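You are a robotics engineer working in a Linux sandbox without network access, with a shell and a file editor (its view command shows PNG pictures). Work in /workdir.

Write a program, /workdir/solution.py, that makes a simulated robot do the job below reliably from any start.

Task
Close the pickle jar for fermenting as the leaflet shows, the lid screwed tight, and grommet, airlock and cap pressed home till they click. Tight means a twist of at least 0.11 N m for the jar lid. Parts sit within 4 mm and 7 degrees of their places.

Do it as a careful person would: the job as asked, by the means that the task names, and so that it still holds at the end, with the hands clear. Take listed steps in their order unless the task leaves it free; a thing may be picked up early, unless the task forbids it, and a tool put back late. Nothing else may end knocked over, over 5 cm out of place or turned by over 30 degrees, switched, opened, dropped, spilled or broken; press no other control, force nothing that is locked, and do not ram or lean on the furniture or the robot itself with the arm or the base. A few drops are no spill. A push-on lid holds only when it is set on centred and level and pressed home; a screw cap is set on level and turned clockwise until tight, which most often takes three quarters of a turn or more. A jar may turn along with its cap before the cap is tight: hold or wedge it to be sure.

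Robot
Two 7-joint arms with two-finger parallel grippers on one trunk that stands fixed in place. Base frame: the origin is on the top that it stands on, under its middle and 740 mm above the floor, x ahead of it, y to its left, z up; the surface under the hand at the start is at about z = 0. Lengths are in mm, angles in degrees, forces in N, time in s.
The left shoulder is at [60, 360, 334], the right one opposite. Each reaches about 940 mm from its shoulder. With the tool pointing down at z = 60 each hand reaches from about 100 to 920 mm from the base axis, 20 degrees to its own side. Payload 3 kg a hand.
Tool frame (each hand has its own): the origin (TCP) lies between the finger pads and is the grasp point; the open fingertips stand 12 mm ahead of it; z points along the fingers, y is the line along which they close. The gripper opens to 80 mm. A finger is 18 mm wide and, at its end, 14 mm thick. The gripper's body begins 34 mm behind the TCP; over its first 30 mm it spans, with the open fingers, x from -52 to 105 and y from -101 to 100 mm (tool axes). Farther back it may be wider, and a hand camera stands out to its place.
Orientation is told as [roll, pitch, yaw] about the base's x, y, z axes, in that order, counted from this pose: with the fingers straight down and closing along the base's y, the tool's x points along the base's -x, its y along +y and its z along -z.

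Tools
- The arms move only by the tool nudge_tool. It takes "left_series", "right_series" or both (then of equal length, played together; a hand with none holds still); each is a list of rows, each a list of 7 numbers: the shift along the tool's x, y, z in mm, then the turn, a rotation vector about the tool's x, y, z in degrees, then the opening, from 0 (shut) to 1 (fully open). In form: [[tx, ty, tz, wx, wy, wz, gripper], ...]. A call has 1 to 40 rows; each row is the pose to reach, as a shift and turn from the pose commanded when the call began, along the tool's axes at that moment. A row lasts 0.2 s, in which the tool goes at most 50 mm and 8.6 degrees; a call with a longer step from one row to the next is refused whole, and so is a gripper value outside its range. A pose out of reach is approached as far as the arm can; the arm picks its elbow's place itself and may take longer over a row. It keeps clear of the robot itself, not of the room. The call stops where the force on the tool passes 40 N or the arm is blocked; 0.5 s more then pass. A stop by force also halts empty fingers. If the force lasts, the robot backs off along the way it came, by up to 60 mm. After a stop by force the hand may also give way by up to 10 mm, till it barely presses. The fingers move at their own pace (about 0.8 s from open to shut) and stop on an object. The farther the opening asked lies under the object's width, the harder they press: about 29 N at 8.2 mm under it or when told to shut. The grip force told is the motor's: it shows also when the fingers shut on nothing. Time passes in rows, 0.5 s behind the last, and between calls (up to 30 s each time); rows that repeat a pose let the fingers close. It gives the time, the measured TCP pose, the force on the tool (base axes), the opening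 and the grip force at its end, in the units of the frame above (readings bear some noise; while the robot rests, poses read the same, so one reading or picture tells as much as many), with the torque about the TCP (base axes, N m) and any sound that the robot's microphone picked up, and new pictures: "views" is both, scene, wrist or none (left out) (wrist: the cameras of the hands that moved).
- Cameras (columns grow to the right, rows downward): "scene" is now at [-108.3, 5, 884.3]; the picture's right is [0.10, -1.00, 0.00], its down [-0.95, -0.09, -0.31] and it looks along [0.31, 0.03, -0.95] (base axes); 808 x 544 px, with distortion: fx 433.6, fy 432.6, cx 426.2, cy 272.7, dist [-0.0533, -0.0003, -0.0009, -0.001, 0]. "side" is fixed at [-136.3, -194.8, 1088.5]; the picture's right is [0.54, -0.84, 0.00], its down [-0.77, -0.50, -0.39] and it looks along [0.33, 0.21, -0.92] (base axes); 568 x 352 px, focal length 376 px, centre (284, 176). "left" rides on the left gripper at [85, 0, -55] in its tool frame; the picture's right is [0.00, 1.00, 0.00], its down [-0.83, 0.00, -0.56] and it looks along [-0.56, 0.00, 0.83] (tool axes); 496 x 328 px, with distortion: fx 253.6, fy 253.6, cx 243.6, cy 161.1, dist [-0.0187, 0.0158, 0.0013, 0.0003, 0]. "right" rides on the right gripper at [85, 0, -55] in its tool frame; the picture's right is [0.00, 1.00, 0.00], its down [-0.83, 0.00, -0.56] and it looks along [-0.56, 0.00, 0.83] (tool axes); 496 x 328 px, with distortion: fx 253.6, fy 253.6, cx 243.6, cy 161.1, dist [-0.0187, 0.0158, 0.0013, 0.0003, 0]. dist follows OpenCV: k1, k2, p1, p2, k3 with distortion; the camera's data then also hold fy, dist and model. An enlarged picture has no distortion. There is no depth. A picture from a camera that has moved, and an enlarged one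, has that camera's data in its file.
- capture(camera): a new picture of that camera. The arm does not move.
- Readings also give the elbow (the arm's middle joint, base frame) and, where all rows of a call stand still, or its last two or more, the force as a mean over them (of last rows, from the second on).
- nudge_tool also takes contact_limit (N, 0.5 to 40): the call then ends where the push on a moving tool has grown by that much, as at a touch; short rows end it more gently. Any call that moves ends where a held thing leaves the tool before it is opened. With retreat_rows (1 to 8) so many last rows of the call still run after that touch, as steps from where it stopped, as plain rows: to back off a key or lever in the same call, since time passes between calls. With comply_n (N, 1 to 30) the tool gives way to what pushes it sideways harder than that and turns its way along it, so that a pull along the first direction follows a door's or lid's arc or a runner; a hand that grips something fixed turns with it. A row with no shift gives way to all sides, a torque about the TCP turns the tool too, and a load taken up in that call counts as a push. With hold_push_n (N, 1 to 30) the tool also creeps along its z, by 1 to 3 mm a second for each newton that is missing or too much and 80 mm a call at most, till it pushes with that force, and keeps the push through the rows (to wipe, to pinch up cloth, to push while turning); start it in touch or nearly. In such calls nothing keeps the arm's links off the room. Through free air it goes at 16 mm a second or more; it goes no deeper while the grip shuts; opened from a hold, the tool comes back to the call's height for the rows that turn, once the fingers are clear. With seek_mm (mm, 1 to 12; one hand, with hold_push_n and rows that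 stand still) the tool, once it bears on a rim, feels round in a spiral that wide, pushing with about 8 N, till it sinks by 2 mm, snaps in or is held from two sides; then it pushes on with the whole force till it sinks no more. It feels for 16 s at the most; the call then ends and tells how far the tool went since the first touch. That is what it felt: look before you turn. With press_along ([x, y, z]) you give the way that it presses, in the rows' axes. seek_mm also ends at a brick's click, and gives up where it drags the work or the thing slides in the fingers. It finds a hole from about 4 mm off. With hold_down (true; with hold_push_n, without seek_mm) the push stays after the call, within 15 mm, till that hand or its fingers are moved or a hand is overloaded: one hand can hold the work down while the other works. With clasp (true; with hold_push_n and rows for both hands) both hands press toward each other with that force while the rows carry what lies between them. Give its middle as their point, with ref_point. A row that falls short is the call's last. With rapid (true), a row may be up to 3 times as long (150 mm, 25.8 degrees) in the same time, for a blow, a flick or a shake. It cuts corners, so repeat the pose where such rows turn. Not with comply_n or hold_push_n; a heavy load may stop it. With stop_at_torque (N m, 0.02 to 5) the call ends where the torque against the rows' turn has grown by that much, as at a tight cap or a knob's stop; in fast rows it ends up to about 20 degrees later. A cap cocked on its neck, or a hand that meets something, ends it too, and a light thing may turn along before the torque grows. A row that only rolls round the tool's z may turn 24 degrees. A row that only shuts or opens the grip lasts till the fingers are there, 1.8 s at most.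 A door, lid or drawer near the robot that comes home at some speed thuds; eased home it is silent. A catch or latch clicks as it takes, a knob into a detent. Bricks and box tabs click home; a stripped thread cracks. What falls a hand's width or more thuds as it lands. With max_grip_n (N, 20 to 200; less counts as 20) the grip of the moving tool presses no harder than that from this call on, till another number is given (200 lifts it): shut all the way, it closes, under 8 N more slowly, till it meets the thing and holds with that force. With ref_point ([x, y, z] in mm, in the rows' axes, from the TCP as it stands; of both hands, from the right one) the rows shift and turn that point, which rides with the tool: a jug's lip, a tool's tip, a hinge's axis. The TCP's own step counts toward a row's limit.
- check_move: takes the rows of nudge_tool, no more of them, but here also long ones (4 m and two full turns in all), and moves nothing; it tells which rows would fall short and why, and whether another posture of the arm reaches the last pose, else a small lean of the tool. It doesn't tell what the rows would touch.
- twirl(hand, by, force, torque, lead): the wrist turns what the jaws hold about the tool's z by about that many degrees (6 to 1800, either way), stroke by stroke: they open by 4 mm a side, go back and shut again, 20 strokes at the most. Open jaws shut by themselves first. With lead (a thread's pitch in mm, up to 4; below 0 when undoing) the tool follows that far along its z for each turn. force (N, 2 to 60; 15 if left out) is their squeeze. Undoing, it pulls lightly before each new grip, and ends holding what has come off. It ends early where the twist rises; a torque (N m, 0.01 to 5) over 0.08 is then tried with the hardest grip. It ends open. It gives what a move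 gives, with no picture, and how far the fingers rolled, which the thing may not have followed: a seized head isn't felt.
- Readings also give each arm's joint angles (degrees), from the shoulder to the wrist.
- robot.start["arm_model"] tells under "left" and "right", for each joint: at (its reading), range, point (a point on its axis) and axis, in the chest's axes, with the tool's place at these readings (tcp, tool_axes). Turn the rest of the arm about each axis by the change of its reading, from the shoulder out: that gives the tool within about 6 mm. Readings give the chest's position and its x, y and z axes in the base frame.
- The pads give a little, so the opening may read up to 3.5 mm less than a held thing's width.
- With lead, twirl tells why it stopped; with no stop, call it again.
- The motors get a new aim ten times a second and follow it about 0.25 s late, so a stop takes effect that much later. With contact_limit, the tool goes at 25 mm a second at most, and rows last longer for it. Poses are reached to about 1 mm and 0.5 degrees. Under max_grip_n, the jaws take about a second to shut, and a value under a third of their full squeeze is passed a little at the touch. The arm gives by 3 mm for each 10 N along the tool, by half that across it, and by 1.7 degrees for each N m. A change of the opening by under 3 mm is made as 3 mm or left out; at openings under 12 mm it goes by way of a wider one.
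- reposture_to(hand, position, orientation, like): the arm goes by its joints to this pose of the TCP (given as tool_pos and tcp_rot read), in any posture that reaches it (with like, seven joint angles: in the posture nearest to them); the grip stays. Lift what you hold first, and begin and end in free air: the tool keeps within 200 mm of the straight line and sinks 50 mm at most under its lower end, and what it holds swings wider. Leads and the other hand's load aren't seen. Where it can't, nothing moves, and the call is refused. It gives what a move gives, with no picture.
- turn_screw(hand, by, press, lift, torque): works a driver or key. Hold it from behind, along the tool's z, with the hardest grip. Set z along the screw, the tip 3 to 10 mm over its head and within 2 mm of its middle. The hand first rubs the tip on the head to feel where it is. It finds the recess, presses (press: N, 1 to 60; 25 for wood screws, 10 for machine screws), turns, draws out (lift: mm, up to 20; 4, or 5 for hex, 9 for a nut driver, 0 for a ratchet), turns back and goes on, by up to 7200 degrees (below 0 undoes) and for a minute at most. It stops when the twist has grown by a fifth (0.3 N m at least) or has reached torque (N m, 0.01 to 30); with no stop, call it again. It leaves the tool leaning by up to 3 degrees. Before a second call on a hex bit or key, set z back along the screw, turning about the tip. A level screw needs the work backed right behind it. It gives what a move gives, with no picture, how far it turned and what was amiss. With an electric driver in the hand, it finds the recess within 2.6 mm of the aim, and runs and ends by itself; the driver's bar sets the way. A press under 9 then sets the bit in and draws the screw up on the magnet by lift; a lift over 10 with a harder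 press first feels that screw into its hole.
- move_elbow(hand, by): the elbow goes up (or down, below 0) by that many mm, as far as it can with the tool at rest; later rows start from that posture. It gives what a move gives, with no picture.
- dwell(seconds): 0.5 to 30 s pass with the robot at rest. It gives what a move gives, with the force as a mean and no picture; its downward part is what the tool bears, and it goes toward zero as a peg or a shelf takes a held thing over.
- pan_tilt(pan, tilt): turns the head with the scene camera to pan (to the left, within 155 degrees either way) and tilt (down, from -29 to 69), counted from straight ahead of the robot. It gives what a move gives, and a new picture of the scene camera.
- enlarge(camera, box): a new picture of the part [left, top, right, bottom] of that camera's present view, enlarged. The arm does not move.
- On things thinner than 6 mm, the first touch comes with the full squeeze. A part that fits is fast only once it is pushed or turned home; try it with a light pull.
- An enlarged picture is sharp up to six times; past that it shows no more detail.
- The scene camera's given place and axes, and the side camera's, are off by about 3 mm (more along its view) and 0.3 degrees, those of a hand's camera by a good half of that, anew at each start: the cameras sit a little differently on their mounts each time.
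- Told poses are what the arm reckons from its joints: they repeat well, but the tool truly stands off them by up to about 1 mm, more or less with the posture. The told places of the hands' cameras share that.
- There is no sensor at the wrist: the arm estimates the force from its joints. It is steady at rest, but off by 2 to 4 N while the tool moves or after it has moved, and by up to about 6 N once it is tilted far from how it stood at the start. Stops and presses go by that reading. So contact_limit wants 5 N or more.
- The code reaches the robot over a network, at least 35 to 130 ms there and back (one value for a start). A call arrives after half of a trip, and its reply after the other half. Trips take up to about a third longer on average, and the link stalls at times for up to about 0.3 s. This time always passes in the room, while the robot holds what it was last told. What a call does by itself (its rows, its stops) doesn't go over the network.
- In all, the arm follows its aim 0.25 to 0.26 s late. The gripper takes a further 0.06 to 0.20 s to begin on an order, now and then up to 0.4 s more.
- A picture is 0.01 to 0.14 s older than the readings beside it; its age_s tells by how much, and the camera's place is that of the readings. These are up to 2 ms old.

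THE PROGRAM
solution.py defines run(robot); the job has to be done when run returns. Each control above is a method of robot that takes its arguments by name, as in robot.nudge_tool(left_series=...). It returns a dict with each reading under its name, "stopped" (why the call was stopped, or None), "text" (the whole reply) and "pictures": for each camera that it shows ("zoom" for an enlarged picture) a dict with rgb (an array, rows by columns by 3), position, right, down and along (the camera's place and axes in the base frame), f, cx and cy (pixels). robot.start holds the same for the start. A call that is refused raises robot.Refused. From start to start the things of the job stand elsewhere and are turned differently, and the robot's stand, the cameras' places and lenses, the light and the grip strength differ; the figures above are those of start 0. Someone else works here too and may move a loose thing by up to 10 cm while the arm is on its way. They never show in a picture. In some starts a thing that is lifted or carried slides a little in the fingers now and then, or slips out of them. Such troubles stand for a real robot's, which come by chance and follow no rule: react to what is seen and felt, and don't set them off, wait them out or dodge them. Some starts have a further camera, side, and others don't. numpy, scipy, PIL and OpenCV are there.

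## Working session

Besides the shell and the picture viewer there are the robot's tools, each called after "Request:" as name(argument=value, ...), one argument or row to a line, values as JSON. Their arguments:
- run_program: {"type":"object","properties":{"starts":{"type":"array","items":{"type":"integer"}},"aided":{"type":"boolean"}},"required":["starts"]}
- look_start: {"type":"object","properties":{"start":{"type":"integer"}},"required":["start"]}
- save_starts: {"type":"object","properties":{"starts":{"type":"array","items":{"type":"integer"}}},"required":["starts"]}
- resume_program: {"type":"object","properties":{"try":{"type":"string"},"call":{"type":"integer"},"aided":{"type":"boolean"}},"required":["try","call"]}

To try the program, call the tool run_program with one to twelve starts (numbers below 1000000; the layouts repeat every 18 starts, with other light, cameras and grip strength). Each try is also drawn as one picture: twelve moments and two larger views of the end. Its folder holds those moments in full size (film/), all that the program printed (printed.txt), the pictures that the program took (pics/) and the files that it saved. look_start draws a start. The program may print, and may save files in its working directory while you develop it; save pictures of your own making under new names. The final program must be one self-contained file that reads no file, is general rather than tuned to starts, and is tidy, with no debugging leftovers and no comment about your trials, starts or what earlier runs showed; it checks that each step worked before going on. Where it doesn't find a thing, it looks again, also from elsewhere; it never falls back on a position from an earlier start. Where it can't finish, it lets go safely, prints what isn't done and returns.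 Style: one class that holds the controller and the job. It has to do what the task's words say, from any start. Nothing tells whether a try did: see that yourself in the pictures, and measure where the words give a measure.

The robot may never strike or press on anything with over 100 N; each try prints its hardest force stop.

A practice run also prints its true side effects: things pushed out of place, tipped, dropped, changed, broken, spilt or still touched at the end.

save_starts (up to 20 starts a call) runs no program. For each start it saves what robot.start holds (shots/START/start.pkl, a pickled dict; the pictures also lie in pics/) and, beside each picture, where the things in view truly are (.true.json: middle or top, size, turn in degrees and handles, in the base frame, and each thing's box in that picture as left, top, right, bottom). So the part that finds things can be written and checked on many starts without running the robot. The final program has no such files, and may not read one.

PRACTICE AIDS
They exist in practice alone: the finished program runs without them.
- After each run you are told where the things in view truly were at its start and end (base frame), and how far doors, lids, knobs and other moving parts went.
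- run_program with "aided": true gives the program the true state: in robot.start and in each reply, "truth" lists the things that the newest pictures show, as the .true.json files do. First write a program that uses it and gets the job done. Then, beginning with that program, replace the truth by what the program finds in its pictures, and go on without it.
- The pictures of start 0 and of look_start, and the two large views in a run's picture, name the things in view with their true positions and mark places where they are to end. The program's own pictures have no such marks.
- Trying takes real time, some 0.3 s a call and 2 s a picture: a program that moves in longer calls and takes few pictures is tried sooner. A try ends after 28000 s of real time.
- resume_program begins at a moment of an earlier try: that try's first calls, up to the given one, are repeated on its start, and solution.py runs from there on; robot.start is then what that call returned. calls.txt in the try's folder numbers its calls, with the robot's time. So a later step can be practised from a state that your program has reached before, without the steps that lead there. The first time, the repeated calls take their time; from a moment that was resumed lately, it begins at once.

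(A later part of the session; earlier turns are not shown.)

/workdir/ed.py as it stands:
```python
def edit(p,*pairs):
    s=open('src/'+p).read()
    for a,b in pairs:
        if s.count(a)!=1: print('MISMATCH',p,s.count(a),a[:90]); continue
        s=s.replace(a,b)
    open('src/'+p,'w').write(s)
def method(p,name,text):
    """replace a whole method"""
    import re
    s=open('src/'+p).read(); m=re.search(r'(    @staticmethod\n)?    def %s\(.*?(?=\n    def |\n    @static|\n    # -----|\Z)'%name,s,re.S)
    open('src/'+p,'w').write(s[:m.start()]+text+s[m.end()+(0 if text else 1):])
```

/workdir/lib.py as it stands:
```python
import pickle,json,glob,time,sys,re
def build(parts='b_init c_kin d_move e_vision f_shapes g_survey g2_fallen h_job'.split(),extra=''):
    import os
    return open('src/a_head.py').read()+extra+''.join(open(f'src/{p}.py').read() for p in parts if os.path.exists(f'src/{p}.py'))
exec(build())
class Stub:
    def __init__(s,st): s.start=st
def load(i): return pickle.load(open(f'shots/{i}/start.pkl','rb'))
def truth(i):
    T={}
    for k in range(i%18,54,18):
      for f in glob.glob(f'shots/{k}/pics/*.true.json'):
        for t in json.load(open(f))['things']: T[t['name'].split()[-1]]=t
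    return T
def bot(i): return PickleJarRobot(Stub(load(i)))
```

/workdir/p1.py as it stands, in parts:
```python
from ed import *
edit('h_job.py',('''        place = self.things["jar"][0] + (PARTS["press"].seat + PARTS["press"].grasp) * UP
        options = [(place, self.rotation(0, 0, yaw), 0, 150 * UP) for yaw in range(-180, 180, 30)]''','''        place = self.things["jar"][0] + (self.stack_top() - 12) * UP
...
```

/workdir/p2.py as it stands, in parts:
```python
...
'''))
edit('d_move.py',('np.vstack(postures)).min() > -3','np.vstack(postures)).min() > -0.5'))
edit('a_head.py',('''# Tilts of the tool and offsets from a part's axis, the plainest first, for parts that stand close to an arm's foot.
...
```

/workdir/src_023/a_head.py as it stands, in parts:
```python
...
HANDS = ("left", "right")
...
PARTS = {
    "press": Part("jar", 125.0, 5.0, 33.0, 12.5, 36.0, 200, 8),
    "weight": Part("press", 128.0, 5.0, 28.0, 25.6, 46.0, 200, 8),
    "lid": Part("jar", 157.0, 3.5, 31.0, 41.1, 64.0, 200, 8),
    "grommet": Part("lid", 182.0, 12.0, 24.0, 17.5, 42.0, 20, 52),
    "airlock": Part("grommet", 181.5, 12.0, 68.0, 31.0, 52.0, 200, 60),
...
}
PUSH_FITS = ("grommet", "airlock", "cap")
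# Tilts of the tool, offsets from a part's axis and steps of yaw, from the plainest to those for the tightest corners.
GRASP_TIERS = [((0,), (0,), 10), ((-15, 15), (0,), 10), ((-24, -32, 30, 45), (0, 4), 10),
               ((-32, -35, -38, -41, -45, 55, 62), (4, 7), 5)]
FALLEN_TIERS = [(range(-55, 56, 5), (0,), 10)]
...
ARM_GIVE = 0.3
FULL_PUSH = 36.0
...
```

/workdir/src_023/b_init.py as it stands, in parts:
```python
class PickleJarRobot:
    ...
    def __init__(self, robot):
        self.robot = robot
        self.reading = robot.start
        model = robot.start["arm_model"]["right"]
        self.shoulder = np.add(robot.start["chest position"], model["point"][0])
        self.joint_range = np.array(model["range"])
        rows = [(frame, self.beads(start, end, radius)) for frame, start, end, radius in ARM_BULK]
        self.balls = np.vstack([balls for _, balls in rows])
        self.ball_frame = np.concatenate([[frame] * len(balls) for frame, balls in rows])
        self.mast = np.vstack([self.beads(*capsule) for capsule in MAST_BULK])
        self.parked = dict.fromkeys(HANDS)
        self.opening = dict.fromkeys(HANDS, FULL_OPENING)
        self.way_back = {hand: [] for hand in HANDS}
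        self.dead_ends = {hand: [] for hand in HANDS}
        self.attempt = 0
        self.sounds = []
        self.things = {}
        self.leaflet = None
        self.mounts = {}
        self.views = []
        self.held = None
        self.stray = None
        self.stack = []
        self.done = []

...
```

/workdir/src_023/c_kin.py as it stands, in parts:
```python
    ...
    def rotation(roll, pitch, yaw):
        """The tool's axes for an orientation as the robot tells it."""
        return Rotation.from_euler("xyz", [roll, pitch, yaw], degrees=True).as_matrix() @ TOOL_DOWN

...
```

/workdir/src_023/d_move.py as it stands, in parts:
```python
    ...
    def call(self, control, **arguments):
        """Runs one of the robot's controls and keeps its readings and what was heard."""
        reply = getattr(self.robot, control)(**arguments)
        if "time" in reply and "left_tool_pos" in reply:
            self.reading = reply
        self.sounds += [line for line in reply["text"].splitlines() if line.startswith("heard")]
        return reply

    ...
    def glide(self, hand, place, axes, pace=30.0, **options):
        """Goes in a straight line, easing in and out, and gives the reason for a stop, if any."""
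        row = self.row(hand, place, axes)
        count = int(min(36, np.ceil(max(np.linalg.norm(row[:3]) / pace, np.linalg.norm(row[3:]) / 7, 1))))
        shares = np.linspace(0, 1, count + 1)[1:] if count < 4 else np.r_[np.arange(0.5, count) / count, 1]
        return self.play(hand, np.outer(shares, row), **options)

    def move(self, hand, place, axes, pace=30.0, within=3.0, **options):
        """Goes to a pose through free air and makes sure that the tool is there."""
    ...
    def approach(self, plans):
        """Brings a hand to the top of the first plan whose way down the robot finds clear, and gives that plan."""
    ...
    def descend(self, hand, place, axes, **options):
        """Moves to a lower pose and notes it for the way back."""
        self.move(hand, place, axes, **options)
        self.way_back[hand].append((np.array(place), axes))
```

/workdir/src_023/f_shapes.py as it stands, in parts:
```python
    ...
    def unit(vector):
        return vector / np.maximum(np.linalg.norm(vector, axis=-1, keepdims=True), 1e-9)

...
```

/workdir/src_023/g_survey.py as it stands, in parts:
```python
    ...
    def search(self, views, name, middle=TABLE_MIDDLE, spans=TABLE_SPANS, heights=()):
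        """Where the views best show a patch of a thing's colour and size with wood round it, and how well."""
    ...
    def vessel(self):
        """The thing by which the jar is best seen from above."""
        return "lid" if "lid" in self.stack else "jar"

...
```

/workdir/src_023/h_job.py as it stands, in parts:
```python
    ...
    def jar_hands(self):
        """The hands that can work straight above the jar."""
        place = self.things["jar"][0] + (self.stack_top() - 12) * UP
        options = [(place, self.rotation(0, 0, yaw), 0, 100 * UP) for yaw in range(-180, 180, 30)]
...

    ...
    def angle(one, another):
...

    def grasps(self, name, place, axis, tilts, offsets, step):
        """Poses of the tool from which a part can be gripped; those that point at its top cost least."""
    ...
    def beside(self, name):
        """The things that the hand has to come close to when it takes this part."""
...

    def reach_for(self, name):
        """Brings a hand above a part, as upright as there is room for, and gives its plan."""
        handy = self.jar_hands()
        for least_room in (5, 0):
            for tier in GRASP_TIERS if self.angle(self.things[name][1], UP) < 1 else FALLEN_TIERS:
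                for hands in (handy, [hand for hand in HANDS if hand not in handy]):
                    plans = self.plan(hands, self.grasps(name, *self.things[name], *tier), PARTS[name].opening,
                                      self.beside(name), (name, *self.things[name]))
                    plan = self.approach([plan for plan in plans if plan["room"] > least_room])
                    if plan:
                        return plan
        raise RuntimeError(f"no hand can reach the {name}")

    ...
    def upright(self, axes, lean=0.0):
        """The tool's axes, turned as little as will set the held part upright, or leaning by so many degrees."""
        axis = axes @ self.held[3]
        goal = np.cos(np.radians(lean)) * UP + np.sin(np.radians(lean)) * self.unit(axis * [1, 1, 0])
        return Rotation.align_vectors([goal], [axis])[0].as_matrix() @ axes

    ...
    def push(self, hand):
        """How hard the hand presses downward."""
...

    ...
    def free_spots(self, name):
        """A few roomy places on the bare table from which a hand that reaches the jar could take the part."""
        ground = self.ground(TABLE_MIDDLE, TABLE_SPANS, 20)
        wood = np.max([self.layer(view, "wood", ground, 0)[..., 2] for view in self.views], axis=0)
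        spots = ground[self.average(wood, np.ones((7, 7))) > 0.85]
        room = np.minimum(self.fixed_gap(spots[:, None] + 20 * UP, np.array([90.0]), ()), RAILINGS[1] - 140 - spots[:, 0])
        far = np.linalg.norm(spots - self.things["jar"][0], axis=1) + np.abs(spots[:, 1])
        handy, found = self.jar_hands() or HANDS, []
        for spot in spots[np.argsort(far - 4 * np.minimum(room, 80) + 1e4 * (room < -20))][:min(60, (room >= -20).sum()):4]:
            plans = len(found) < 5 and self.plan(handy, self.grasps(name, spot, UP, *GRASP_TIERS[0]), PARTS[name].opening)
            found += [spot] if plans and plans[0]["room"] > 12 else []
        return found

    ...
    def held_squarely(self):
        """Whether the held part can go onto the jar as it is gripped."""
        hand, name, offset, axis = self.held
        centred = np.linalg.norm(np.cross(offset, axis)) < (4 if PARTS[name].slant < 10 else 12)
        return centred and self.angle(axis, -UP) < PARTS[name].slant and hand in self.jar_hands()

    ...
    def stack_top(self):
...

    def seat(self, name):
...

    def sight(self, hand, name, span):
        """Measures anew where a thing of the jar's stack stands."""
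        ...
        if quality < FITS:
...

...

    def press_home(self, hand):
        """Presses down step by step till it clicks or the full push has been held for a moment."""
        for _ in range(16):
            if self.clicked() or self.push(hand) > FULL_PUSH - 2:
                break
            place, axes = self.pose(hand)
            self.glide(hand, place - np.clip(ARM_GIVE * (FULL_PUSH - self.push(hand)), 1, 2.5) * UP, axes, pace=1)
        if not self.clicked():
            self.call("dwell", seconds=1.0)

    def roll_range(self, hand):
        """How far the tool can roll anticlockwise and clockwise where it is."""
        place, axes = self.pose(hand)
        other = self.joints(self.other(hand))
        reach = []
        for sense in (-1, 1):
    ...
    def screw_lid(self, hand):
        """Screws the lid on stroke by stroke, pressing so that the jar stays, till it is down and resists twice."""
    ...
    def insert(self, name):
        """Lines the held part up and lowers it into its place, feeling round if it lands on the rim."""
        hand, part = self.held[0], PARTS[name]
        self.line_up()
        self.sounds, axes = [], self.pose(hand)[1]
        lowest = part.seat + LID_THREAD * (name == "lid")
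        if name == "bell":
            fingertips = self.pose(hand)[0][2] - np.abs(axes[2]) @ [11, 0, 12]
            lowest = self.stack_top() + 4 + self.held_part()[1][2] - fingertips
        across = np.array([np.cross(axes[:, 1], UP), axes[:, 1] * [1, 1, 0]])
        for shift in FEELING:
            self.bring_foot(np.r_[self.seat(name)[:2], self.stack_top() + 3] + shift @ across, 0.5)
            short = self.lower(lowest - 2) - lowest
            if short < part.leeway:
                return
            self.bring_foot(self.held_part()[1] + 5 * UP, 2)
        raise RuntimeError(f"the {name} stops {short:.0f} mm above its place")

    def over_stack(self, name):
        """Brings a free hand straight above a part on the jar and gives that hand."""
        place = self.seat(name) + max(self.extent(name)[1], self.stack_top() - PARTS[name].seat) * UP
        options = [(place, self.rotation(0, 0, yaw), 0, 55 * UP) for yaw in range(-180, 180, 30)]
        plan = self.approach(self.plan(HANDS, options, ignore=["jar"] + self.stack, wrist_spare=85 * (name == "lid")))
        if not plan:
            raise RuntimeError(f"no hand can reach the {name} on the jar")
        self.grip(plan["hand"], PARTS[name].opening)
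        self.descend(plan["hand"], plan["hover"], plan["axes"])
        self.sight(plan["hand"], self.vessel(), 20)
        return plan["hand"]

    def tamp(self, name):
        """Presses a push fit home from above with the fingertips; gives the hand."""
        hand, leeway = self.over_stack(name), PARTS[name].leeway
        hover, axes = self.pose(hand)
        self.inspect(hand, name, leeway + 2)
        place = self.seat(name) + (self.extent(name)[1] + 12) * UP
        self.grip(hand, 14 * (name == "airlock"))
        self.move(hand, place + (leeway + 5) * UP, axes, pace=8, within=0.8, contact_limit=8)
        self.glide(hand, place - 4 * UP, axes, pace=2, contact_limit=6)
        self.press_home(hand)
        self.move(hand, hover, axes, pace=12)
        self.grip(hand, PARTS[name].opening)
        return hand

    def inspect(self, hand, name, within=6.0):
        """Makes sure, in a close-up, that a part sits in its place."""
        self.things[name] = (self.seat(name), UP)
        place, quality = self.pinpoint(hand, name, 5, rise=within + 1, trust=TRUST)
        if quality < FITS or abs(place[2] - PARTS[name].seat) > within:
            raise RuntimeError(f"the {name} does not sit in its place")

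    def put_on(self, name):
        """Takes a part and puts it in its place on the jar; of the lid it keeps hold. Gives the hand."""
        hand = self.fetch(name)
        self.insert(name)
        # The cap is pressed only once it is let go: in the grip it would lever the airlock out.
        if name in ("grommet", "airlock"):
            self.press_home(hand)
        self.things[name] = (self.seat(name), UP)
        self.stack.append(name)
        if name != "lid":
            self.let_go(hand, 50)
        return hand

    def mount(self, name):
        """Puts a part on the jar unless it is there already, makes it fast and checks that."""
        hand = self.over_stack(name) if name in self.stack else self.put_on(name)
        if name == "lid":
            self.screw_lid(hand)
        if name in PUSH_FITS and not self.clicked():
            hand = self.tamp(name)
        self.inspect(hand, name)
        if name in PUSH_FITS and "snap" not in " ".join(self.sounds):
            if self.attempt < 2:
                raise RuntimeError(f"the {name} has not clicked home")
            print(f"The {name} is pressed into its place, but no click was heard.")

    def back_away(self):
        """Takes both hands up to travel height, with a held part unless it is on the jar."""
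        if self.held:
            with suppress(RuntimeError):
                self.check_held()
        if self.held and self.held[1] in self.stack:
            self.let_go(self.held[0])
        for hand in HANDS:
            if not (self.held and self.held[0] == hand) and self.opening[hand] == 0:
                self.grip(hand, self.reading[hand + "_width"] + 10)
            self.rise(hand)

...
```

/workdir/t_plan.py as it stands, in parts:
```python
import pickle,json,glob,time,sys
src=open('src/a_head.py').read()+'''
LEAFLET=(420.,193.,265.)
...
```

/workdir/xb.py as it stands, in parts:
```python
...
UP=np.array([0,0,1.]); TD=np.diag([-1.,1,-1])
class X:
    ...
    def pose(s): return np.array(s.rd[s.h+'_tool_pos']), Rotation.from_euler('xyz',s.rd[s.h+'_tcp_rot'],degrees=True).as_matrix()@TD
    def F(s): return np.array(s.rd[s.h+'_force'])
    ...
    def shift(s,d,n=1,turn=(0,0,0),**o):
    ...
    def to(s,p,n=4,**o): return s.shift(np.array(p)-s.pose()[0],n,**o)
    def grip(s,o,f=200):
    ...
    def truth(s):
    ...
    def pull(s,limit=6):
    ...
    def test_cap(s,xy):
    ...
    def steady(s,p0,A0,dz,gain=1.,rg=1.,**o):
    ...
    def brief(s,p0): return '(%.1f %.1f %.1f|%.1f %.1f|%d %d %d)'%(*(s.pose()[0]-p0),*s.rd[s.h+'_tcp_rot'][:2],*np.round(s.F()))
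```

Request:
resume_program(
  try="023_start31",
  call=314,
)

```text
start 31: the program ran to its end; ended at 486 s after 39 calls; force stops 0; side effects: none; picture: runs/030_start31/film.png
truly, at the start (base frame, mm): pickle jar middle [193.0, 16.0, 85.0], turned -104.0 degrees; pickle press middle [282.0, 162.0, 20.0], turned -89.0 degrees; stoneware weight middle [129.0, -160.0, 15.0], turned -74.0 degrees; airlock bell middle [254.0, 242.0, 22.0], turned -85.0 degrees; jar lid middle [77.0, 210.0, 17.0], turned -124.0 degrees; rubber grommet middle [274.0, -169.0, 29.0], turned -121.0 degrees; airlock middle [243.0, -223.0, 49.0], turned -121.0 degrees; dust cap middle [230.0, -331.0, 7.0], turned -94.0 degrees; leaflet middle [487.0, 284.0, 133.0], turned -89.0 degrees
truly, at the end (base frame, mm): pickle jar middle [193.0, 21.0, 85.0], turned -122.0 degrees; pickle press middle [282.0, 162.0, 20.0], turned -89.0 degrees; stoneware weight middle [129.0, -160.0, 15.0], turned -74.0 degrees; jar lid middle [193.0, 21.0, 174.0], turned 52.0 degrees; rubber grommet middle [193.0, 21.0, 192.0], turned 24.0 degrees; airlock middle [193.0, 21.0, 222.0], turned -110.0 degrees; dust cap middle [193.0, 21.0, 260.0], turned -63.0 degrees; parts block middle [258.0, -197.0, 14.0], turned -121.0 degrees; leaflet middle [487.0, 284.0, 133.0], turned -89.0 degrees
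 [193.5, 21.1, 278.5] [0.2, 0.0] F [0.3, 0.6, 24.5] M [0.64, 0.04] snap, pop 
(0.0 0.0 0.0|0.0 0.0|0 -1 2) (0.0 0.1 -0.1|0.1 -0.1|-1 -1 5) (0.2 -0.3 -0.1|-0.2 0.2|-1 0 7) (0.2 0.0 -0.2|0.0 0.1|-1 -1 10) (0.3 0.1 -0.3|0.2 -0.1|-2 -1 12) (-0.1 -0.1 -0.3|0.3 -0.1|0 0 14) (-0.1 -0.3 -0.4|-0.1 -0.2|0 2 16) (0.1 -0.1 -0.4|-0.1 0.0|-1 0 18) (0.1 -0.1 -0.4|-0.1 0.0|-1 0 18) (0.0 -0.2 -0.5|0.0 -0.1|0 1 22) (0.3 -0.2 -0.5|0.1 0.0|-2 1 22) (0.4 -0.3 -0.5|0.1 0.0|-1 2 25) (0.0 0.2 -1.6|0.2 0.0|0 1 24)
 [193.5, 21.1, 278.5] [0.1, 0.0] F [0.3, 0.7, 22.6] M [0.63, 0.03] snap 
(0.0 0.2 -1.6|0.1 0.0|0 1 23) (0.1 0.1 -1.5|-0.2 0.2|2 0 20) (0.0 0.2 -1.6|-0.1 0.2|1 0 20) (0.2 0.1 -1.5|-0.1 -0.2|1 2 19) (0.1 0.1 -1.5|-0.1 0.1|0 2 16) (0.0 0.2 -1.5|0.1 0.0|0 1 14) (0.0 0.2 -1.4|0.1 0.0|1 0 11) (0.0 0.3 -1.4|-0.3 -0.1|1 -1 9) (-0.9 -0.1 -1.2|-0.1 0.0|3 1 7) (0.0 0.3 -1.3|-0.1 0.1|0 0 6) (-0.4 0.3 -1.3|-0.1 0.1|1 0 3) (-0.4 0.3 -1.3|-0.2 0.0|0 -1 0)
PULL [(0.0, -3), (0.1, -6)]
['snap, pop', 'snap']
```

```bash
cd /workdir; cat > x1.py <<'E'
def run(robot):
    x=X(robot,'left'); xy=(193.5,21.0)
    x.quiet=True; x.shift(-12*UP,6,contact_limit=6); p0,A0=x.pose(); R=[]
    d=np.array([-0.8,1.6,-12.]); x.quiet=False
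    x.shift(d,2); x.shift(0*d,2); x.shift(-d,4); x.quiet=True
    x.shift(20*UP,4); x.test_cap(xy); print(x.snd)
E
cat xb.py x1.py > solution.py; grep -l "pop" runs/0[12]*/log.txt | while read f; do awk -v f=$f '/^== mount/{s=$3} /heard/&&/pop/&&s=="airlock"{print f; print p2; print p1; print $0; getline; print; getline; print}{p2=p1;p1=$0}' $f; done | cut -c1-170 | head
```

```text
runs/021_start58/log.txt
 745.6 nudge r [188.4, -9.3, 247.3] [0.4, -38.0, -135.4] F [0.2, -1.9, 20.0] Mz 0.07 w 31.9 37.1   
 746.7 nudge r [189.0, -9.2, 246.6] [0.2, -38.2, -135.3] F [-1.2, -4.1, 22.5] Mz -0.02 w 31.9 37.0   ['heard: snap']
 747.7 nudge r [188.6, -9.5, 246.7] [0.2, -37.8, -135.3] F [-0.1, -1.4, 6.3] Mz -0.06 w 31.9 37.0   ['heard: pop']
 748.6 nudge r [188.1, -10.3, 246.0] [0.2, -37.8, -135.3] F [0.6, -0.6, 4.0] Mz -0.05 w 41.8 0.0  {'max_grip_n': 200} ['heard: snap']
 750.4 nudge r [189.3, -8.8, 297.0] [0.2, -38.2, -135.3] F [-1.0, -0.2, 1.4] Mz 0.02 w 41.8 0.0   
```

Request:
resume_program(
  try="023_start31",
  call=314,
)

```text
start 31: the program ran to its end; ended at 470 s after 17 calls; force stops 0; side effects: none; picture: runs/031_start31/film.png
truly, at the start (base frame, mm): pickle jar middle [193.0, 16.0, 85.0], turned -104.0 degrees; pickle press middle [282.0, 162.0, 20.0], turned -89.0 degrees; stoneware weight middle [129.0, -160.0, 15.0], turned -74.0 degrees; airlock bell middle [254.0, 242.0, 22.0], turned -85.0 degrees; jar lid middle [77.0, 210.0, 17.0], turned -124.0 degrees; rubber grommet middle [274.0, -169.0, 29.0], turned -121.0 degrees; airlock middle [243.0, -223.0, 49.0], turned -121.0 degrees; dust cap middle [230.0, -331.0, 7.0], turned -94.0 degrees; leaflet middle [487.0, 284.0, 133.0], turned -89.0 degrees
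truly, at the end (base frame, mm): pickle jar middle [193.0, 21.0, 85.0], turned -122.0 degrees; pickle press middle [282.0, 162.0, 20.0], turned -89.0 degrees; stoneware weight middle [129.0, -160.0, 15.0], turned -74.0 degrees; jar lid middle [193.0, 21.0, 174.0], turned 52.0 degrees; rubber grommet middle [193.0, 21.0, 192.0], turned 24.0 degrees; airlock middle [193.0, 21.0, 222.0], turned -110.0 degrees; dust cap middle [193.0, 21.0, 260.0], turned -63.0 degrees; parts block middle [258.0, -197.0, 14.0], turned -121.0 degrees; leaflet middle [487.0, 284.0, 133.0], turned -89.0 degrees
 [194.0, 21.2, 278.5] [0.5, -0.4] F [-1.9, -0.6, 23.0] M [0.64, 0.25] snap 
 [194.0, 21.2, 278.5] [0.5, -0.4] F [-2.0, -0.6, 23.2] M [0.64, 0.24] 
 [193.8, 21.7, 279.7] [0.0, 0.0] F [-1.1, -1.2, 0.2] M [0.6, 0.16] 
PULL [(0.0, -3), (0.1, -7)]
['snap']
```

```bash
cd /workdir; cat >> xb.py <<'E'
    def uncap(s,xy):
        q=s.quiet; s.quiet=True
        s.to([*xy,295],3); s.grip(58); s.to([*xy,270],6); s.to([*xy,267.5],2); s.grip(0,200); p0,A0=s.pose(); n=len(s.snd)
        for i in range(12):
            s.steady(p0,A0,1,0.7,0.5); F=s.F()[2]
            if s.pose()[0][2]>p0[2]+2: break
            last=F
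        T=s.truth(); print('uncap',i,round(last) if i else 'loose',[t[0][2] for t in T])
        s.shift(-(s.pose()[0][2]-p0[2]+1)*UP,6,contact_limit=5); s.grip(50); s.to([*xy,295],6); s.grip(0); s.to([*xy,288],3); s.quiet=q; s.snd=[]
        return T[2][0][2]-T[1][0][2]>39
E
cat > x1.py <<'E'
def run(robot):
    x=X(robot,'left'); xy=(193.5,21.0)
    for k in range(4):
        x.quiet=True; x.shift(-12*UP,6,contact_limit=6); p0,A0=x.pose(); R=[]
        d=np.array([0,0,-13.]); x.quiet=False
        x.shift(d,2); x.shift(-d,4); x.quiet=True
        x.shift(20*UP,4)
        if not x.uncap(xy): break
E
cat xb.py x1.py > solution.py
```

```text
(no output)
```

Request:
resume_program(
  try="023_start31",
  call=314,
  aided=true,
)

```text
start 31: the program ran to its end; ended at 473 s after 21 calls; force stops 0; side effects: none; picture: runs/032_start31/film.png
truly, at the start (base frame, mm): pickle jar middle [193.0, 16.0, 85.0], turned -104.0 degrees; pickle press middle [282.0, 162.0, 20.0], turned -89.0 degrees; stoneware weight middle [129.0, -160.0, 15.0], turned -74.0 degrees; airlock bell middle [254.0, 242.0, 22.0], turned -85.0 degrees; jar lid middle [77.0, 210.0, 17.0], turned -124.0 degrees; rubber grommet middle [274.0, -169.0, 29.0], turned -121.0 degrees; airlock middle [243.0, -223.0, 49.0], turned -121.0 degrees; dust cap middle [230.0, -331.0, 7.0], turned -94.0 degrees; leaflet middle [487.0, 284.0, 133.0], turned -89.0 degrees
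truly, at the end (base frame, mm): pickle jar middle [194.0, 21.0, 85.0], turned -122.0 degrees; pickle press middle [282.0, 162.0, 20.0], turned -89.0 degrees; stoneware weight middle [129.0, -160.0, 15.0], turned -74.0 degrees; jar lid middle [194.0, 21.0, 174.0], turned 52.0 degrees; rubber grommet middle [194.0, 21.0, 192.0], turned 24.0 degrees; airlock middle [194.0, 21.0, 222.0], turned -110.0 degrees; dust cap middle [194.0, 21.0, 260.0], turned -63.0 degrees; parts block middle [258.0, -197.0, 14.0], turned -121.0 degrees; leaflet middle [487.0, 284.0, 133.0], turned -89.0 degrees
 [194.4, 19.8, 278.6] [0.3, -0.2] F [-3.0, 3.2, 26.2] M [0.77, 0.25] snap, pop 
 [193.9, 21.5, 279.6] [0.0, 0.0] F [-1.1, -1.7, 0.3] M [0.7, 0.2] snap 
uncap 5 -11 [195.0, 225.0, 263.0]
```

```bash
cd /workdir; cat > x1.py <<'E'
def run(robot):
    x=X(robot,'left'); xy=(193.5,21.0); x.quiet=True
    x.shift(6*UP,2); p,A=x.pose()
    B=A@Rotation.from_rotvec([5,5,0],degrees=True).as_matrix()
    C=np.array([[a*8.5,b*13.5,12] for a in(-1,1) for b in(-1,1)])@B.T; c=C[C[:,2].argmin()]
    x.shift(np.r_[xy,275]-c-p,4,Rotation.from_matrix(B@A.T).as_rotvec(degrees=True))
    for i in range(2): x.shift((np.r_[xy,273]-c-x.pose()[0])*0.7)
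    x.shift(-12*UP,6,contact_limit=6); p0,A0=x.pose(); R=[]; print(p0+c)
    for i in range(30):
        if x.snd or x.F()[2]>34: break
        x.steady(p0,A0,-1.5,1,0); R.append(x.brief(p0))
    print(*R[-5:]); R=[]
    for i in range(30):
        if x.F()[2]<3: break
        x.steady(p0,A0,1.5,1,0); R.append(x.brief(p0))
    print(*R[:5])
    x.shift(20*UP,4); print(x.snd)
E
cat xb.py x1.py > solution.py
```

```text
(no output)
```

Request:
resume_program(
  try="023_start31",
  call=314,
)

```text
start 31: the program ran to its end; ended at 463 s after 19 calls; force stops 0; side effects: none; picture: runs/033_start31/film.png
truly, at the start (base frame, mm): pickle jar middle [193.0, 16.0, 85.0], turned -104.0 degrees; pickle press middle [282.0, 162.0, 20.0], turned -89.0 degrees; stoneware weight middle [129.0, -160.0, 15.0], turned -74.0 degrees; airlock bell middle [254.0, 242.0, 22.0], turned -85.0 degrees; jar lid middle [77.0, 210.0, 17.0], turned -124.0 degrees; rubber grommet middle [274.0, -169.0, 29.0], turned -121.0 degrees; airlock middle [243.0, -223.0, 49.0], turned -121.0 degrees; dust cap middle [230.0, -331.0, 7.0], turned -94.0 degrees; leaflet middle [487.0, 284.0, 133.0], turned -89.0 degrees
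truly, at the end (base frame, mm): pickle jar middle [193.0, 21.0, 85.0], turned -122.0 degrees; pickle press middle [282.0, 162.0, 20.0], turned -89.0 degrees; stoneware weight middle [129.0, -160.0, 15.0], turned -74.0 degrees; jar lid middle [193.0, 21.0, 174.0], turned 52.0 degrees; rubber grommet middle [193.0, 21.0, 192.0], turned 24.0 degrees; airlock middle [193.0, 21.0, 222.0], turned -110.0 degrees; dust cap middle [193.0, 21.0, 260.0], turned -63.0 degrees; parts block middle [258.0, -197.0, 14.0], turned -121.0 degrees; leaflet middle [487.0, 284.0, 133.0], turned -89.0 degrees
[192.86247861  21.3933124  267.77627694]
 [186.4, 33.3, 279.5] [-4.8, 4.7] F [-3.5, 4.7, 20.2] M [0.44, -0.03] snap, pop 
(0.2 -0.3 -1.0|-5.0 5.0|-3 4 10) (0.2 -0.1 -1.2|-4.9 4.9|-3 3 12) (-0.2 -0.1 -1.7|-4.8 4.8|-1 5 16) (0.0 -0.1 -2.0|-4.8 4.8|-4 6 18) (0.5 -0.7 -2.1|-4.8 4.7|-4 5 20)
 [185.8, 34.4, 279.2] [-4.7, 4.8] F [0.1, 1.4, 13.4] M [0.5, -0.14] snap 
(0.1 0.2 -2.4|-4.8 4.7|-3 3 16) (-0.1 0.4 -2.4|-4.7 4.8|0 1 13) (-0.1 0.2 -2.2|-4.9 4.9|1 2 9) (0.1 0.3 -2.1|-4.9 4.9|-2 1 7) (-0.2 0.3 -1.9|-4.9 5.0|1 0 4)
['snap, pop', 'snap']
```

```bash
cd /workdir; python3 - <<'E'
import glob,re,collections
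C=collections.defaultdict(list)
for f in sorted(glob.glob('runs/0[12][0-9]_start*/log.txt')):
    if int(f[5:8])<18 or int(f[5:8])>22: continue
    st=None;mode='';prev=0;mx=0
    for l in open(f):
        if l.startswith('== mount'): st=l.split()[-1]; mode='grip'; mx=0
        if l.startswith('== tamp'): 
            C[(st,'max before tamp')].append(round(mx)); mode='tamp'
        m=re.search(r'nudge.* F \[(.*?)\]',l)
        if m:
            F=eval(m[1]); mx=max(mx,F[2])
            if 'heard' in l and 'snap' in l: C[(st,mode)].append(round(max(F[2],prev)))
            prev=F[2]
for k,v in sorted(C.items(),key=str): print(k,sorted(v))
E
```

```text
('airlock', 'grip') [6, 15, 20, 22, 22, 22, 22, 22, 23, 23, 23, 23, 23, 23, 24, 24, 24, 24, 24, 24, 25, 25, 25, 27, 27, 28, 28, 28, 28, 28, 28, 29, 29, 30, 30, 30]
('cap', 'grip') [8, 10, 15, 16, 18, 19, 21, 24, 25, 26, 27, 28]
('cap', 'max before tamp') [0, 1, 1, 2, 2, 2, 2, 3, 6, 25, 29, 30]
('cap', 'tamp') [14, 14, 16, 19, 19, 25, 26, 26, 26, 26]
('grommet', 'grip') [10, 13, 15, 15, 15, 16, 18, 18, 19, 21, 22, 23, 24, 24, 24, 24, 25, 27, 27, 27, 27, 28, 28, 28, 28, 29, 29, 29, 29, 29, 29, 31, 32]
('grommet', 'max before tamp') [31, 35, 35, 35, 36, 36, 37]
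('grommet', 'tamp') [12, 22, 25, 27, 27, 27, 28]
```

```bash
cd /workdir; python3 - <<'E'
from ed import *
edit('b_init.py',("        self.sounds = []\n","        self.clicked = False\n        self.doubts = 0\n"))
edit('d_move.py',('''        self.sounds += [line for line in reply["text"].splitlines() if line.startswith("heard")]
''','''        heard = " ".join(line for line in reply["text"].splitlines() if line.startswith("heard"))
        self.clicked |= "snap" in heard
        self.doubts += "pop" in heard
'''),("and keeps its readings and what was heard.","and keeps its readings, and whether a part was heard to click or pop."))
edit('a_head.py',('PUSH_FITS = ("grommet", "airlock", "cap")\n','PUSH_FITS = ("grommet", "airlock", "cap")\n# The heights at which the mounted cap, and the airlock below it, are gripped for a light pull.\nTUG_HEIGHTS = {"airlock": 243.0, "cap": 267.5}\n'))
method('h_job.py','clicked','''    def bear(self, hand, anchor, depth):
        """Presses so much deeper and steers the tool back over the anchor, as the arm gives sideways under load."""
        place, axes = self.pose(hand)
        self.glide(hand, np.r_[anchor[:2], place[2] - depth], axes)
''')
method('h_job.py','press_home','''    def press_home(self, hand):
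        """Presses down step by step till it clicks or the full push has been held for a moment, and eases off."""
        anchor, rest = self.pose(hand)[0], self.push(hand)
        for _ in range(24):
            if self.clicked or self.push(hand) > FULL_PUSH - 2:
                break
            if self.push(hand) < rest + 4:
                anchor = self.pose(hand)[0]
            self.bear(hand, anchor, np.clip(ARM_GIVE * (FULL_PUSH - self.push(hand)), 1, 1.8))
        if not self.clicked:
            self.call("dwell", seconds=1.0)
        for _ in range(10):
            if self.push(hand) > max(rest, 0) + 5:
                self.bear(hand, anchor, -1.8)
''')
edit('h_job.py',("self.sounds, axes = [], self.pose(hand)[1]","self.clicked, axes = False, self.pose(hand)[1]"))
method('h_job.py','over_stack','''    def over_stack(self, name):
        """Brings a free hand straight above a part on the jar and gives that hand."""
        top = self.stack_top()
        place = np.r_[self.seat(name)[:2], min(top, TUG_HEIGHTS["airlock"])]
        options = [(place, self.rotation(0, 0, yaw), 0, (top + 55 - place[2]) * UP) for yaw in range(-180, 180, 30)]
        plan = self.approach(self.plan(HANDS, options, ignore=["jar"] + self.stack, wrist_spare=85 * (name == "lid")))
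        if not plan:
            raise RuntimeError(f"no hand can reach the {name} on the jar")
        self.grip(plan["hand"], PARTS[name].opening)
        self.descend(plan["hand"], plan["hover"], plan["axes"])
        self.sight(plan["hand"], self.vessel(), 20)
        return plan["hand"]
''')
edit('h_job.py',('''        self.move(hand, place + (leeway + 5) * UP, axes, pace=8, within=0.8, contact_limit=8)
''','''        self.move(hand, place + (leeway + 5) * UP, axes, pace=8, within=0.8, contact_limit=8)
        self.clicked = False
'''),('''    def inspect(self''','''    def tug(self, name):
        """Tells whether a part holds under a light pull; a loose airlock is pressed home again in the same grip."""
        hand, doubts = self.over_stack(name), self.doubts
        hover, axes = self.pose(hand)
        self.move(hand, np.r_[self.seat(name)[:2], self.stack_top() + 22], axes, within=0.8)
        self.sight(hand, self.stack[-1], 4)
        self.move(hand, np.r_[self.seat(name)[:2], TUG_HEIGHTS[name]], axes, pace=5, within=0.6, contact_limit=8)
        self.grip(hand, 0, PARTS[name].squeeze)
        place = self.pose(hand)[0]
        self.bear(hand, place, -1)
        stays = self.pose(hand)[0][2] < place[2] + 0.5 and self.doubts == doubts
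        self.bear(hand, place, 1)
        if name == "airlock" and not stays:
            self.clicked = False
            self.press_home(hand)
        self.grip(hand, PARTS["cap"].opening)
        self.move(hand, hover, axes, pace=12)
        return stays and self.doubts == doubts

    def secure(self, name):
        """Presses home whatever has come loose, till this part holds and with it all the push fits below it."""
        for _ in range(4):
            if self.tug(name):
                self.clicked, self.doubts = True, 0
                return
            if name == "cap" and self.tug("airlock"):
                self.tamp(name)
        raise RuntimeError(f"the {name} does not hold")

    def inspect(self'''),
("        # The cap is pressed only once it is let go: in the grip it would lever the airlock out.\n","        # The cap is pressed only once it is let go: in the grip it would lever the grommet out.\n"),
("self.grip(hand, self.reading[hand + \"_width\"] + 10)\n            self.rise","self.grip(hand, self.reading[hand + \"_width\"] + 20)\n            self.rise"))
method('h_job.py','mount','''    def mount(self, name):
        """Puts a part on the jar unless it is there already, makes it fast and checks that."""
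        hand = self.over_stack(name) if name in self.stack else self.put_on(name)
        if name == "lid":
            self.screw_lid(hand)
        if name in PUSH_FITS and not self.clicked:
            hand = self.tamp(name)
        self.inspect(hand, name)
        if name in PUSH_FITS and not self.clicked:
            if name == "grommet" and self.attempt < 2:
                raise RuntimeError("the grommet has not clicked home")
            self.doubts += 1
        if name in TUG_HEIGHTS and self.doubts:
            self.secure(name)
''')
E
grep -n "sounds" src/*.py; grep -n -E '^(==|!!)' runs/022_start23/log.txt | cut -c1-140 | tail -32
```

```text
227:== set_down
269:== pick_up grommet
283:== insert grommet
307:== inspect left grommet
309:== mount airlock
310:== pick_up airlock
326:== set_down
327:!! set_down RuntimeError('there is no free spot for the airlock')
328:!! mount RuntimeError('there is no free spot for the airlock')
329:== recover airlock
332:== survey
340:== mount airlock
341:== set_down
342:!! set_down RuntimeError('there is no free spot for the airlock')
343:!! mount RuntimeError('there is no free spot for the airlock')
344:== recover airlock
345:== survey
358:== mount airlock
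359:== set_down
360:!! set_down RuntimeError('there is no free spot for the airlock')
361:!! mount RuntimeError('there is no free spot for the airlock')
362:== recover airlock
363:== set_down
364:!! set_down RuntimeError('there is no free spot for the airlock')
365:!! recover RuntimeError('there is no free spot for the airlock')
366:== recover airlock
367:== set_down
368:!! set_down RuntimeError('there is no free spot for the airlock')
369:!! recover RuntimeError('there is no free spot for the airlock')
370:== retire
371:== set_down
372:!! set_down RuntimeError('there is no free spot for the airlock')
```

```bash
cd /workdir; cat t_view.py t_reach.py; ls runs/022_start23 | tail -30 | tr '\n' ' '
```

```text
from lib import *
def restore(f):
    d=pickle.load(open(f,'rb')); i=int(re.search(r'start(\d+)',f).group(1)); j=bot(i%18)
    j.reading=d['reading']; j.things=d['things']; j.held=d['held']; j.done=d['done']; j.leaflet=d['leaflet']
    j.picture=lambda c:d['view']
    return j,d
if __name__=='__main__':
  for f in sys.argv[1:]:
    j,d=restore(f); v=j.view(d['view']); print(f,'uncovered',(v['cover']>0).mean(),j.search([v],'press',j.things['press'][0][:2],(125,125)))
    v=j.look(['right'])[0]; print('   with leaflet',(v['cover']>0).mean(),j.search([v],'press',j.things['press'][0][:2],(125,125)))
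from lib import *
from t_view import restore
def st(f):
    j,d=restore(f); j.stack=list(d['done']); return j,d
def best(j,name,verbose=False):
    handy=j.jar_hands()
    for least in (5,0):
        for k,tier in enumerate(GRASP_TIERS):
            for hands in (handy,[h for h in HANDS if h not in handy]):
                P=[p for p in j.plan(hands,j.grasps(name,*j.things[name],*tier),PARTS[name].opening,j.beside(name),(name,*j.things[name])) if p['room']>least]
                if P: return handy,least,k,P[0]['hand'],round(P[0]['room']),P[0]['park'],len(P)
    return handy,None
if __name__=='__main__':
    j,d=st(sys.argv[1]); print({k:v[0].round() for k,v in j.things.items()},j.leaflet,j.stack); print(best(j,sys.argv[2]))
view017.pkl view024.pkl view025.pkl view029.pkl view036.pkl view037.pkl view041.pkl view054.pkl view055.pkl view059.pkl view061.pkl view062.pkl view063.pkl view064.pkl view066.pkl view067.pkl view071.pkl view078.pkl view079.pkl view083.pkl view084.pkl view085.pkl view086.pkl view087.pkl view088.pkl view089.pkl view090.pkl view091.pkl view092.pkl view093.pkl 
```

```bash
cd /workdir; sed -n '283,326p' runs/022_start23/log.txt | grep -v "nudge" | cut -c1-170; python3 - <<'E'
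from t_reach import *
j,d=st('runs/022_start23/view083.pkl')
print({k:v[0].round() for k,v in j.things.items()},j.leaflet,j.stack,j.held)
print(j.jar_hands(), j.stack_top())
E
```

```text
== insert grommet
 451.9 repos r [119.5, -699.0, 763.5] [0.2, 0.2, -80.0] F [0.4, 1.5, -0.2] Mz -0.03 w 79.8 0.0   
 453.4 repos l [115.0, -170.1, 400.0] [0.1, 0.2, -120.0] F [-0.2, -0.7, 0.9] Mz 0.08 w 15.2 17.3   
   plan ('left', 'park', 80.0, 'room', 30, [84.1, -5.0, 0.0, 114.3, 0.0, 70.7, -35.9])
   FIT072 grommet [114.3, -169.9, 246.7] moved [0.0, 0.0, 0.1] lean 0.3 q 0.40 err [0.3, 0.1, 0.2] tilt 0
   FIT073 lid [117.1, -169.9, 157.0] moved [2.2, -0.4, 0.0] lean 0.0 q 0.61 err [1.1, 0.1, 0.0] tilt 0
   FIT074 lid [117.1, -169.8, 157.0] moved [0.0, 0.0, 0.0] lean 0.0 q 0.52 err [1.1, 0.2, 0.0] tilt 0
   FIT075 lid [117.1, -169.4, 157.0] moved [0.1, 0.4, 0.0] lean 0.0 q 0.52 err [1.1, 0.6, 0.0] tilt 0
   FIT076 grommet [117.1, -169.6, 204.8] moved [0.0, 0.0, -0.2] lean 0.4 q 0.48 err [0.1, 0.3, 0.3] tilt 0
== inspect left grommet
   FIT077 grommet [116.7, -169.9, 182.2] moved [-0.4, -0.5, 0.2] lean 0.0 q 0.70 err [0.7, 0.1, -0.3] tilt 0
== mount airlock
== pick_up airlock
 483.3 repos l [120.1, 698.6, 763.5] [0.0, 0.0, 80.2] F [1.4, -0.5, 2.1] Mz 0.09 w 37.6 0.0   
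 488.4 repos r [89.3, 157.2, 400.2] [0.0, 0.1, 130.0] F [0.5, 1.2, 0.1] Mz -0.07 w 79.8 0.0   
   plan ('right', 'park', 80.0, 'room', 32, [-19.0, 21.4, 113.8, 116.3, -20.3, 73.7, -27.7])
   FIT080 airlock [91.1, 158.6, 8.0] moved [1.1, 1.1, 0.0] lean 0.0 q 0.57 err [0.1, 0.6, 0.0] tilt 0
   FIT081 airlock [90.6, 158.5, 8.0] moved [-0.4, -0.1, 0.0] lean 0.0 q 0.49 err [-0.4, 0.5, 0.0] tilt 0
   FIT082 airlock [91.2, 159.4, 34.3] moved [-0.2, 0.3, 0.4] lean 0.2 q 0.48 err [0.2, 0.3, 0.3] tilt 0
== set_down
{'jar': array([ 117., -169.,    0.]), 'cap': array([212., 128.,   0.]), 'bell': array([ 178., -425.,    0.]), 'block': array([106., 132.,   0.]), 'press': array([ 118., -169.,  125.]), 'weight': array([ 118., -169.,  128.]), 'lid': array([ 117., -169.,  157.]), 'grommet': array([ 117., -169.,  182.])} (np.float64(468.0), np.float64(-264.0), 92) ['press', 'weight', 'lid', 'grommet'] ('right', 'airlock', array([ 7.27651274e-01, -3.26178448e-15,  6.82509477e+01]), array([-4.03020863e-03, -1.79761883e-18, -9.99991879e-01]))
['left'] 200.4
```

```bash
cd /workdir; python3 - <<'E'
from ed import *
method('h_job.py','jar_hands','''    def jar_hands(self, name):
        """The hands that can put this part on the jar from straight above."""
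        part = PARTS[name]
        place, way_out = self.seat(name) + part.grasp * UP, (self.stack_top() + 55 - part.seat) * UP
        options = [(place, self.rotation(0, 0, yaw), 0, way_out) for yaw in range(-180, 180, 15)]
        return [hand for hand in HANDS if self.plan([hand], options, part.opening, ["jar"] + self.stack)]
''')
edit('h_job.py',("handy = self.jar_hands()\n","handy = self.jar_hands(name)\n"),("self.jar_hands() or HANDS","self.jar_hands(name) or HANDS"),("hand in self.jar_hands()","hand in self.jar_hands(name)"),
("self.unit(axis * [1, 1, 0])\n        return Rotation.align","self.unit((axis - 0.05 * axes[:, 0]) * [1, 1, 0])\n        return Rotation.align"))
E
python3 - <<'E'
from t_reach import *
j,d=st('runs/022_start23/view083.pkl')
print({n:j.jar_hands(n) for n in ('grommet','airlock')})
j.stack.append('airlock'); j.things['airlock']=(j.seat('airlock'),UP); print({n:j.jar_hands(n) for n in ('bell','cap')})
j.stack.pop(); j.held=None; j.things['airlock']=(np.array([91,158.5,8]),UP)
for k,tier in enumerate(GRASP_TIERS):
    P=j.plan(['left'],j.grasps('airlock',*j.things['airlock'],*tier),52,j.beside('airlock'),('airlock',*j.things['airlock']))
    print(k,len(P),P and (P[0]['room'],j.angle(-P[0]['axes'][:,2],UP),P[0]['axes'][2,0]))
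E
for s in 26 20 25; do echo "--- $s"; grep -E '^(== (pick|set|ins|rec)|!!|   SLANT)' runs/022_start$s/log.txt | cut -c1-100 | uniq | tail -22 | tr '\n' ';'; echo; done
```

```text
{'grommet': ['left'], 'airlock': ['left']}
{'bell': ['left'], 'cap': ['left']}
0 0 []
1 0 []
2 204 (np.float64(28.808230715344223), np.float64(45.00000000000001), np.float64(0.7071067811865476))
3 160 (np.float64(27.176232230578492), np.float64(38.00000000000001), np.float64(-0.6156614753256584))
--- 26
!! insert RuntimeError('the grommet does not stand where it was seen');!! mount RuntimeError('the grommet does not stand where it was seen');== recover airlock;== insert airlock;   SLANT 48 lean 0;!! insert RuntimeError('the grommet does not stand where it was seen');!! mount RuntimeError('the grommet does not stand where it was seen');== recover airlock;== insert airlock;   SLANT 48 lean 0;!! insert RuntimeError('the grommet does not stand where it was seen');!! mount RuntimeError('the grommet does not stand where it was seen');== recover airlock;== set_down;!! set_down RuntimeError('there is no free spot for the airlock');!! recover RuntimeError('there is no free spot for the airlock');== recover airlock;== set_down;!! set_down RuntimeError('there is no free spot for the airlock');!! recover RuntimeError('there is no free spot for the airlock');== set_down;!! set_down RuntimeError('there is no free spot for the airlock');
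--- 20
!! insert RuntimeError('the airlock does not stand where it was seen');!! mount RuntimeError('the airlock does not stand where it was seen');== recover cap;== insert cap;   SLANT 43 lean 0;!! insert RuntimeError('the airlock does not stand where it was seen');!! mount RuntimeError('the airlock does not stand where it was seen');== recover cap;== insert cap;   SLANT 44 lean 0;!! insert RuntimeError('the airlock does not stand where it was seen');!! mount RuntimeError('the airlock does not stand where it was seen');== recover cap;== set_down;   SLANT 43 lean 0;== pick_up cap;!! pick_up RuntimeError('the cap does not stand where it was seen');!! mount RuntimeError('the cap does not stand where it was seen');== recover cap;== pick_up cap;== insert cap;== inspect left cap;
--- 25
== inspect right bell;== pick_up cap;== insert cap;   SLANT 45 lean 0;!! insert RuntimeError('the airlock does not stand where it was seen');!! mount RuntimeError('the airlock does not stand where it was seen');== recover cap;== insert cap;   SLANT 43 lean 0;!! insert RuntimeError('the airlock does not stand where it was seen');!! mount RuntimeError('the airlock does not stand where it was seen');== recover cap;== insert cap;   SLANT 44 lean 0;!! insert RuntimeError('the airlock does not stand where it was seen');!! mount RuntimeError('the airlock does not stand where it was seen');== recover cap;== set_down;   SLANT 45 lean 0;== pick_up cap;== insert cap;== inspect right cap;
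```

```bash
cd /workdir; cat t_show.py; awk '/== insert airlock/{c++} c==1' runs/022_start26/log.txt | head -16 | cut -c1-150;  awk '/== insert cap/{c++} c==1' runs/022_start25/log.txt | head -14 | cut -c1-150
```

```text
# usage: t_show.py cols width files... ; draws fit overlays or plain views to v/a.png
from lib import *
from PIL import Image
j=bot(0)
def draw(f,W):
    d=pickle.load(open(f,'rb'))
    if 'view' in d: im=d['view']['rgb'].copy(); k=W/im.shape[1]; im=cv2.resize(im,None,fx=k,fy=k,interpolation=cv2.INTER_AREA)
    else:
        p=d['picture']; k=W/max(p['rgb'].shape[:2]); im=cv2.resize(p['rgb'],None,fx=k,fy=k,interpolation=cv2.INTER_CUBIC)
        pts,_=j.outline(d['name'],*d['out'][:2],p,d['others'])
        for u,v in j.project(p,pts)[0]*k: cv2.circle(im,(int(u),int(v)),1,(255,0,255),-1)
    cv2.putText(im,f.split('/')[-2][4:]+' '+f.split('/')[-1][:-4],(3,12),0,.45,(255,0,0),1); return im
def sheet(ims,cols):
    H=max(i.shape[0] for i in ims); W=max(i.shape[1] for i in ims); S=np.zeros((H*-(-len(ims)//cols),W*cols,3),np.uint8)
    for n,i in enumerate(ims): S[n//cols*H:n//cols*H+i.shape[0],n%cols*W:n%cols*W+i.shape[1]]=i
    Image.fromarray(S).save('v/a.png')
if __name__=='__main__': sheet([draw(f,int(sys.argv[2])) for f in sys.argv[3:]],int(sys.argv[1]))
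== insert airlock
 354.4 nudge l [259.0, 394.7, 139.0] [0.0, 45.1, 10.2] F [-0.8, -2.1, -1.4] Mz -0.31 w 31.0 39.0   
 356.6 nudge l [258.0, 394.6, 400.0] [-0.2, 45.1, 10.1] F [-1.4, 0.2, 0.0] Mz -0.17 w 31.0 38.8   
   REFUSED reposture_to it found no way there; nothing moved
   REFUSED reposture_to it found no way there; nothing moved
 361.7 repos l [408.9, 225.4, 400.2] [0.0, 45.0, -44.8] F [-0.9, -3.9, -1.7] Mz -0.27 w 31.0 38.5   
   plan ('left', 'park', 20.0, 'room', 65, [124.2, 24.9, -105.4, 114.5, -0.9, 111.4, -36.4])
 363.5 nudge l [407.6, 225.2, 298.3] [-0.1, 45.3, -45.2] F [-1.7, -2.2, 0.0] Mz -0.23 w 31.0 39.1   
   FIT065 airlock [409.8, 222.9, 227.4] moved [2.3, -2.3, -0.2] lean 2.1 q 0.54 err [0.7, -1.0, -0.7] tilt 0
   FIT066 lid [407.7, 226.0, 157.0] moved [-0.9, 0.9, 0.0] lean 0.0 q 0.65 err [-0.3, -0.0, 0.0] tilt 0
   SLANT 47 lean 0
 364.6 nudge l [408.3, 226.5, 302.5] [-0.2, 47.3, -45.3] F [-1.5, -3.2, -0.4] Mz -0.34 w 31.0 39.6  {'contact_limit': 8} 
   FIT067 grommet [407.7, 226.0, 182.0] moved [0.0, 0.0, 0.0] lean 0.0 q 0.00 err [-0.3, -0.0, -0.5] tilt 0
!! insert RuntimeError('the grommet does not stand where it was seen')
!! mount RuntimeError('the grommet does not stand where it was seen')
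== recover airlock
== insert cap
 559.8 nudge r [1.5, -207.4, 76.8] [0.3, 45.0, 70.4] F [-0.7, -1.0, -1.9] Mz 0.12 w 37.1 19.1   
 562.4 nudge r [0.4, -206.1, 399.2] [0.1, 45.0, 70.1] F [-0.7, -1.0, -0.6] Mz 0.03 w 37.1 19.7   
 565.4 repos r [228.0, 32.6, 400.2] [-0.2, 45.7, 89.7] F [-0.6, -2.4, -1.1] Mz 0.03 w 37.1 18.8   
   plan ('right', 'park', 110.0, 'room', 35, [141.3, 15.7, -74.6, 102.7, -5.2, 114.3, -28.8])
 567.1 nudge r [227.9, 33.0, 308.0] [0.2, 45.5, 90.1] F [0.5, -1.0, 1.9] Mz 0.2 w 37.1 18.6   
   FIT100 cap [227.9, 32.5, 291.1] moved [0.0, 0.3, 0.0] lean 0.9 q 0.67 err [-0.1, -0.4, 0.6] tilt 3
   FIT101 lid [227.9, 31.6, 157.0] moved [-0.1, -0.4, 0.0] lean 0.0 q 0.64 err [0.9, -0.4, 0.0] tilt 0
   SLANT 45 lean 0
 568.3 nudge r [228.1, 31.8, 310.0] [-0.1, 44.8, 89.9] F [-0.1, 0.1, -0.6] Mz 0.23 w 37.1 18.6  {'contact_limit': 8} 
   FIT102 airlock [227.9, 31.6, 181.5] moved [0.0, 0.0, 0.0] lean 0.0 q 0.00 err [0.9, -0.4, 0.5] tilt 0
!! insert RuntimeError('the airlock does not stand where it was seen')
!! mount RuntimeError('the airlock does not stand where it was seen')
== recover cap
```

```bash
cd /workdir; python3 t_show.py 3 330 runs/022_start26/fit06[4-6]*.pkl runs/022_start25/fit10[0-2]*.pkl; grep -h -E "FIT.* airlock" runs/022_start26/log.txt | cut -c1-130
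```

```text
   FIT061 airlock [241.2, 385.3, 8.0] moved [6.2, -4.7, 0.0] lean 0.0 q 0.74 err [-0.8, -0.7, 0.0] tilt 0
   FIT062 airlock [241.3, 385.5, 8.0] moved [0.1, 0.2, 0.0] lean 0.0 q 0.69 err [-0.7, -0.5, 0.0] tilt 0
   FIT063 airlock [241.5, 385.2, 33.9] moved [0.1, 0.0, 0.1] lean 0.1 q 0.70 err [0.5, -0.8, -0.1] tilt 0
   FIT065 airlock [409.8, 222.9, 227.4] moved [2.3, -2.3, -0.2] lean 2.1 q 0.54 err [0.7, -1.0, -0.7] tilt 0
   FIT073 airlock [402.5, 228.8, 227.8] moved [0.2, -0.2, -0.1] lean 0.4 q 0.57 err [0.4, -2.0, -0.2] tilt 2
   FIT084 airlock [405.8, 228.2, 228.6] moved [0.0, -0.2, -0.0] lean 0.1 q 0.57 err [-0.2, -1.8, -0.4] tilt 2
```

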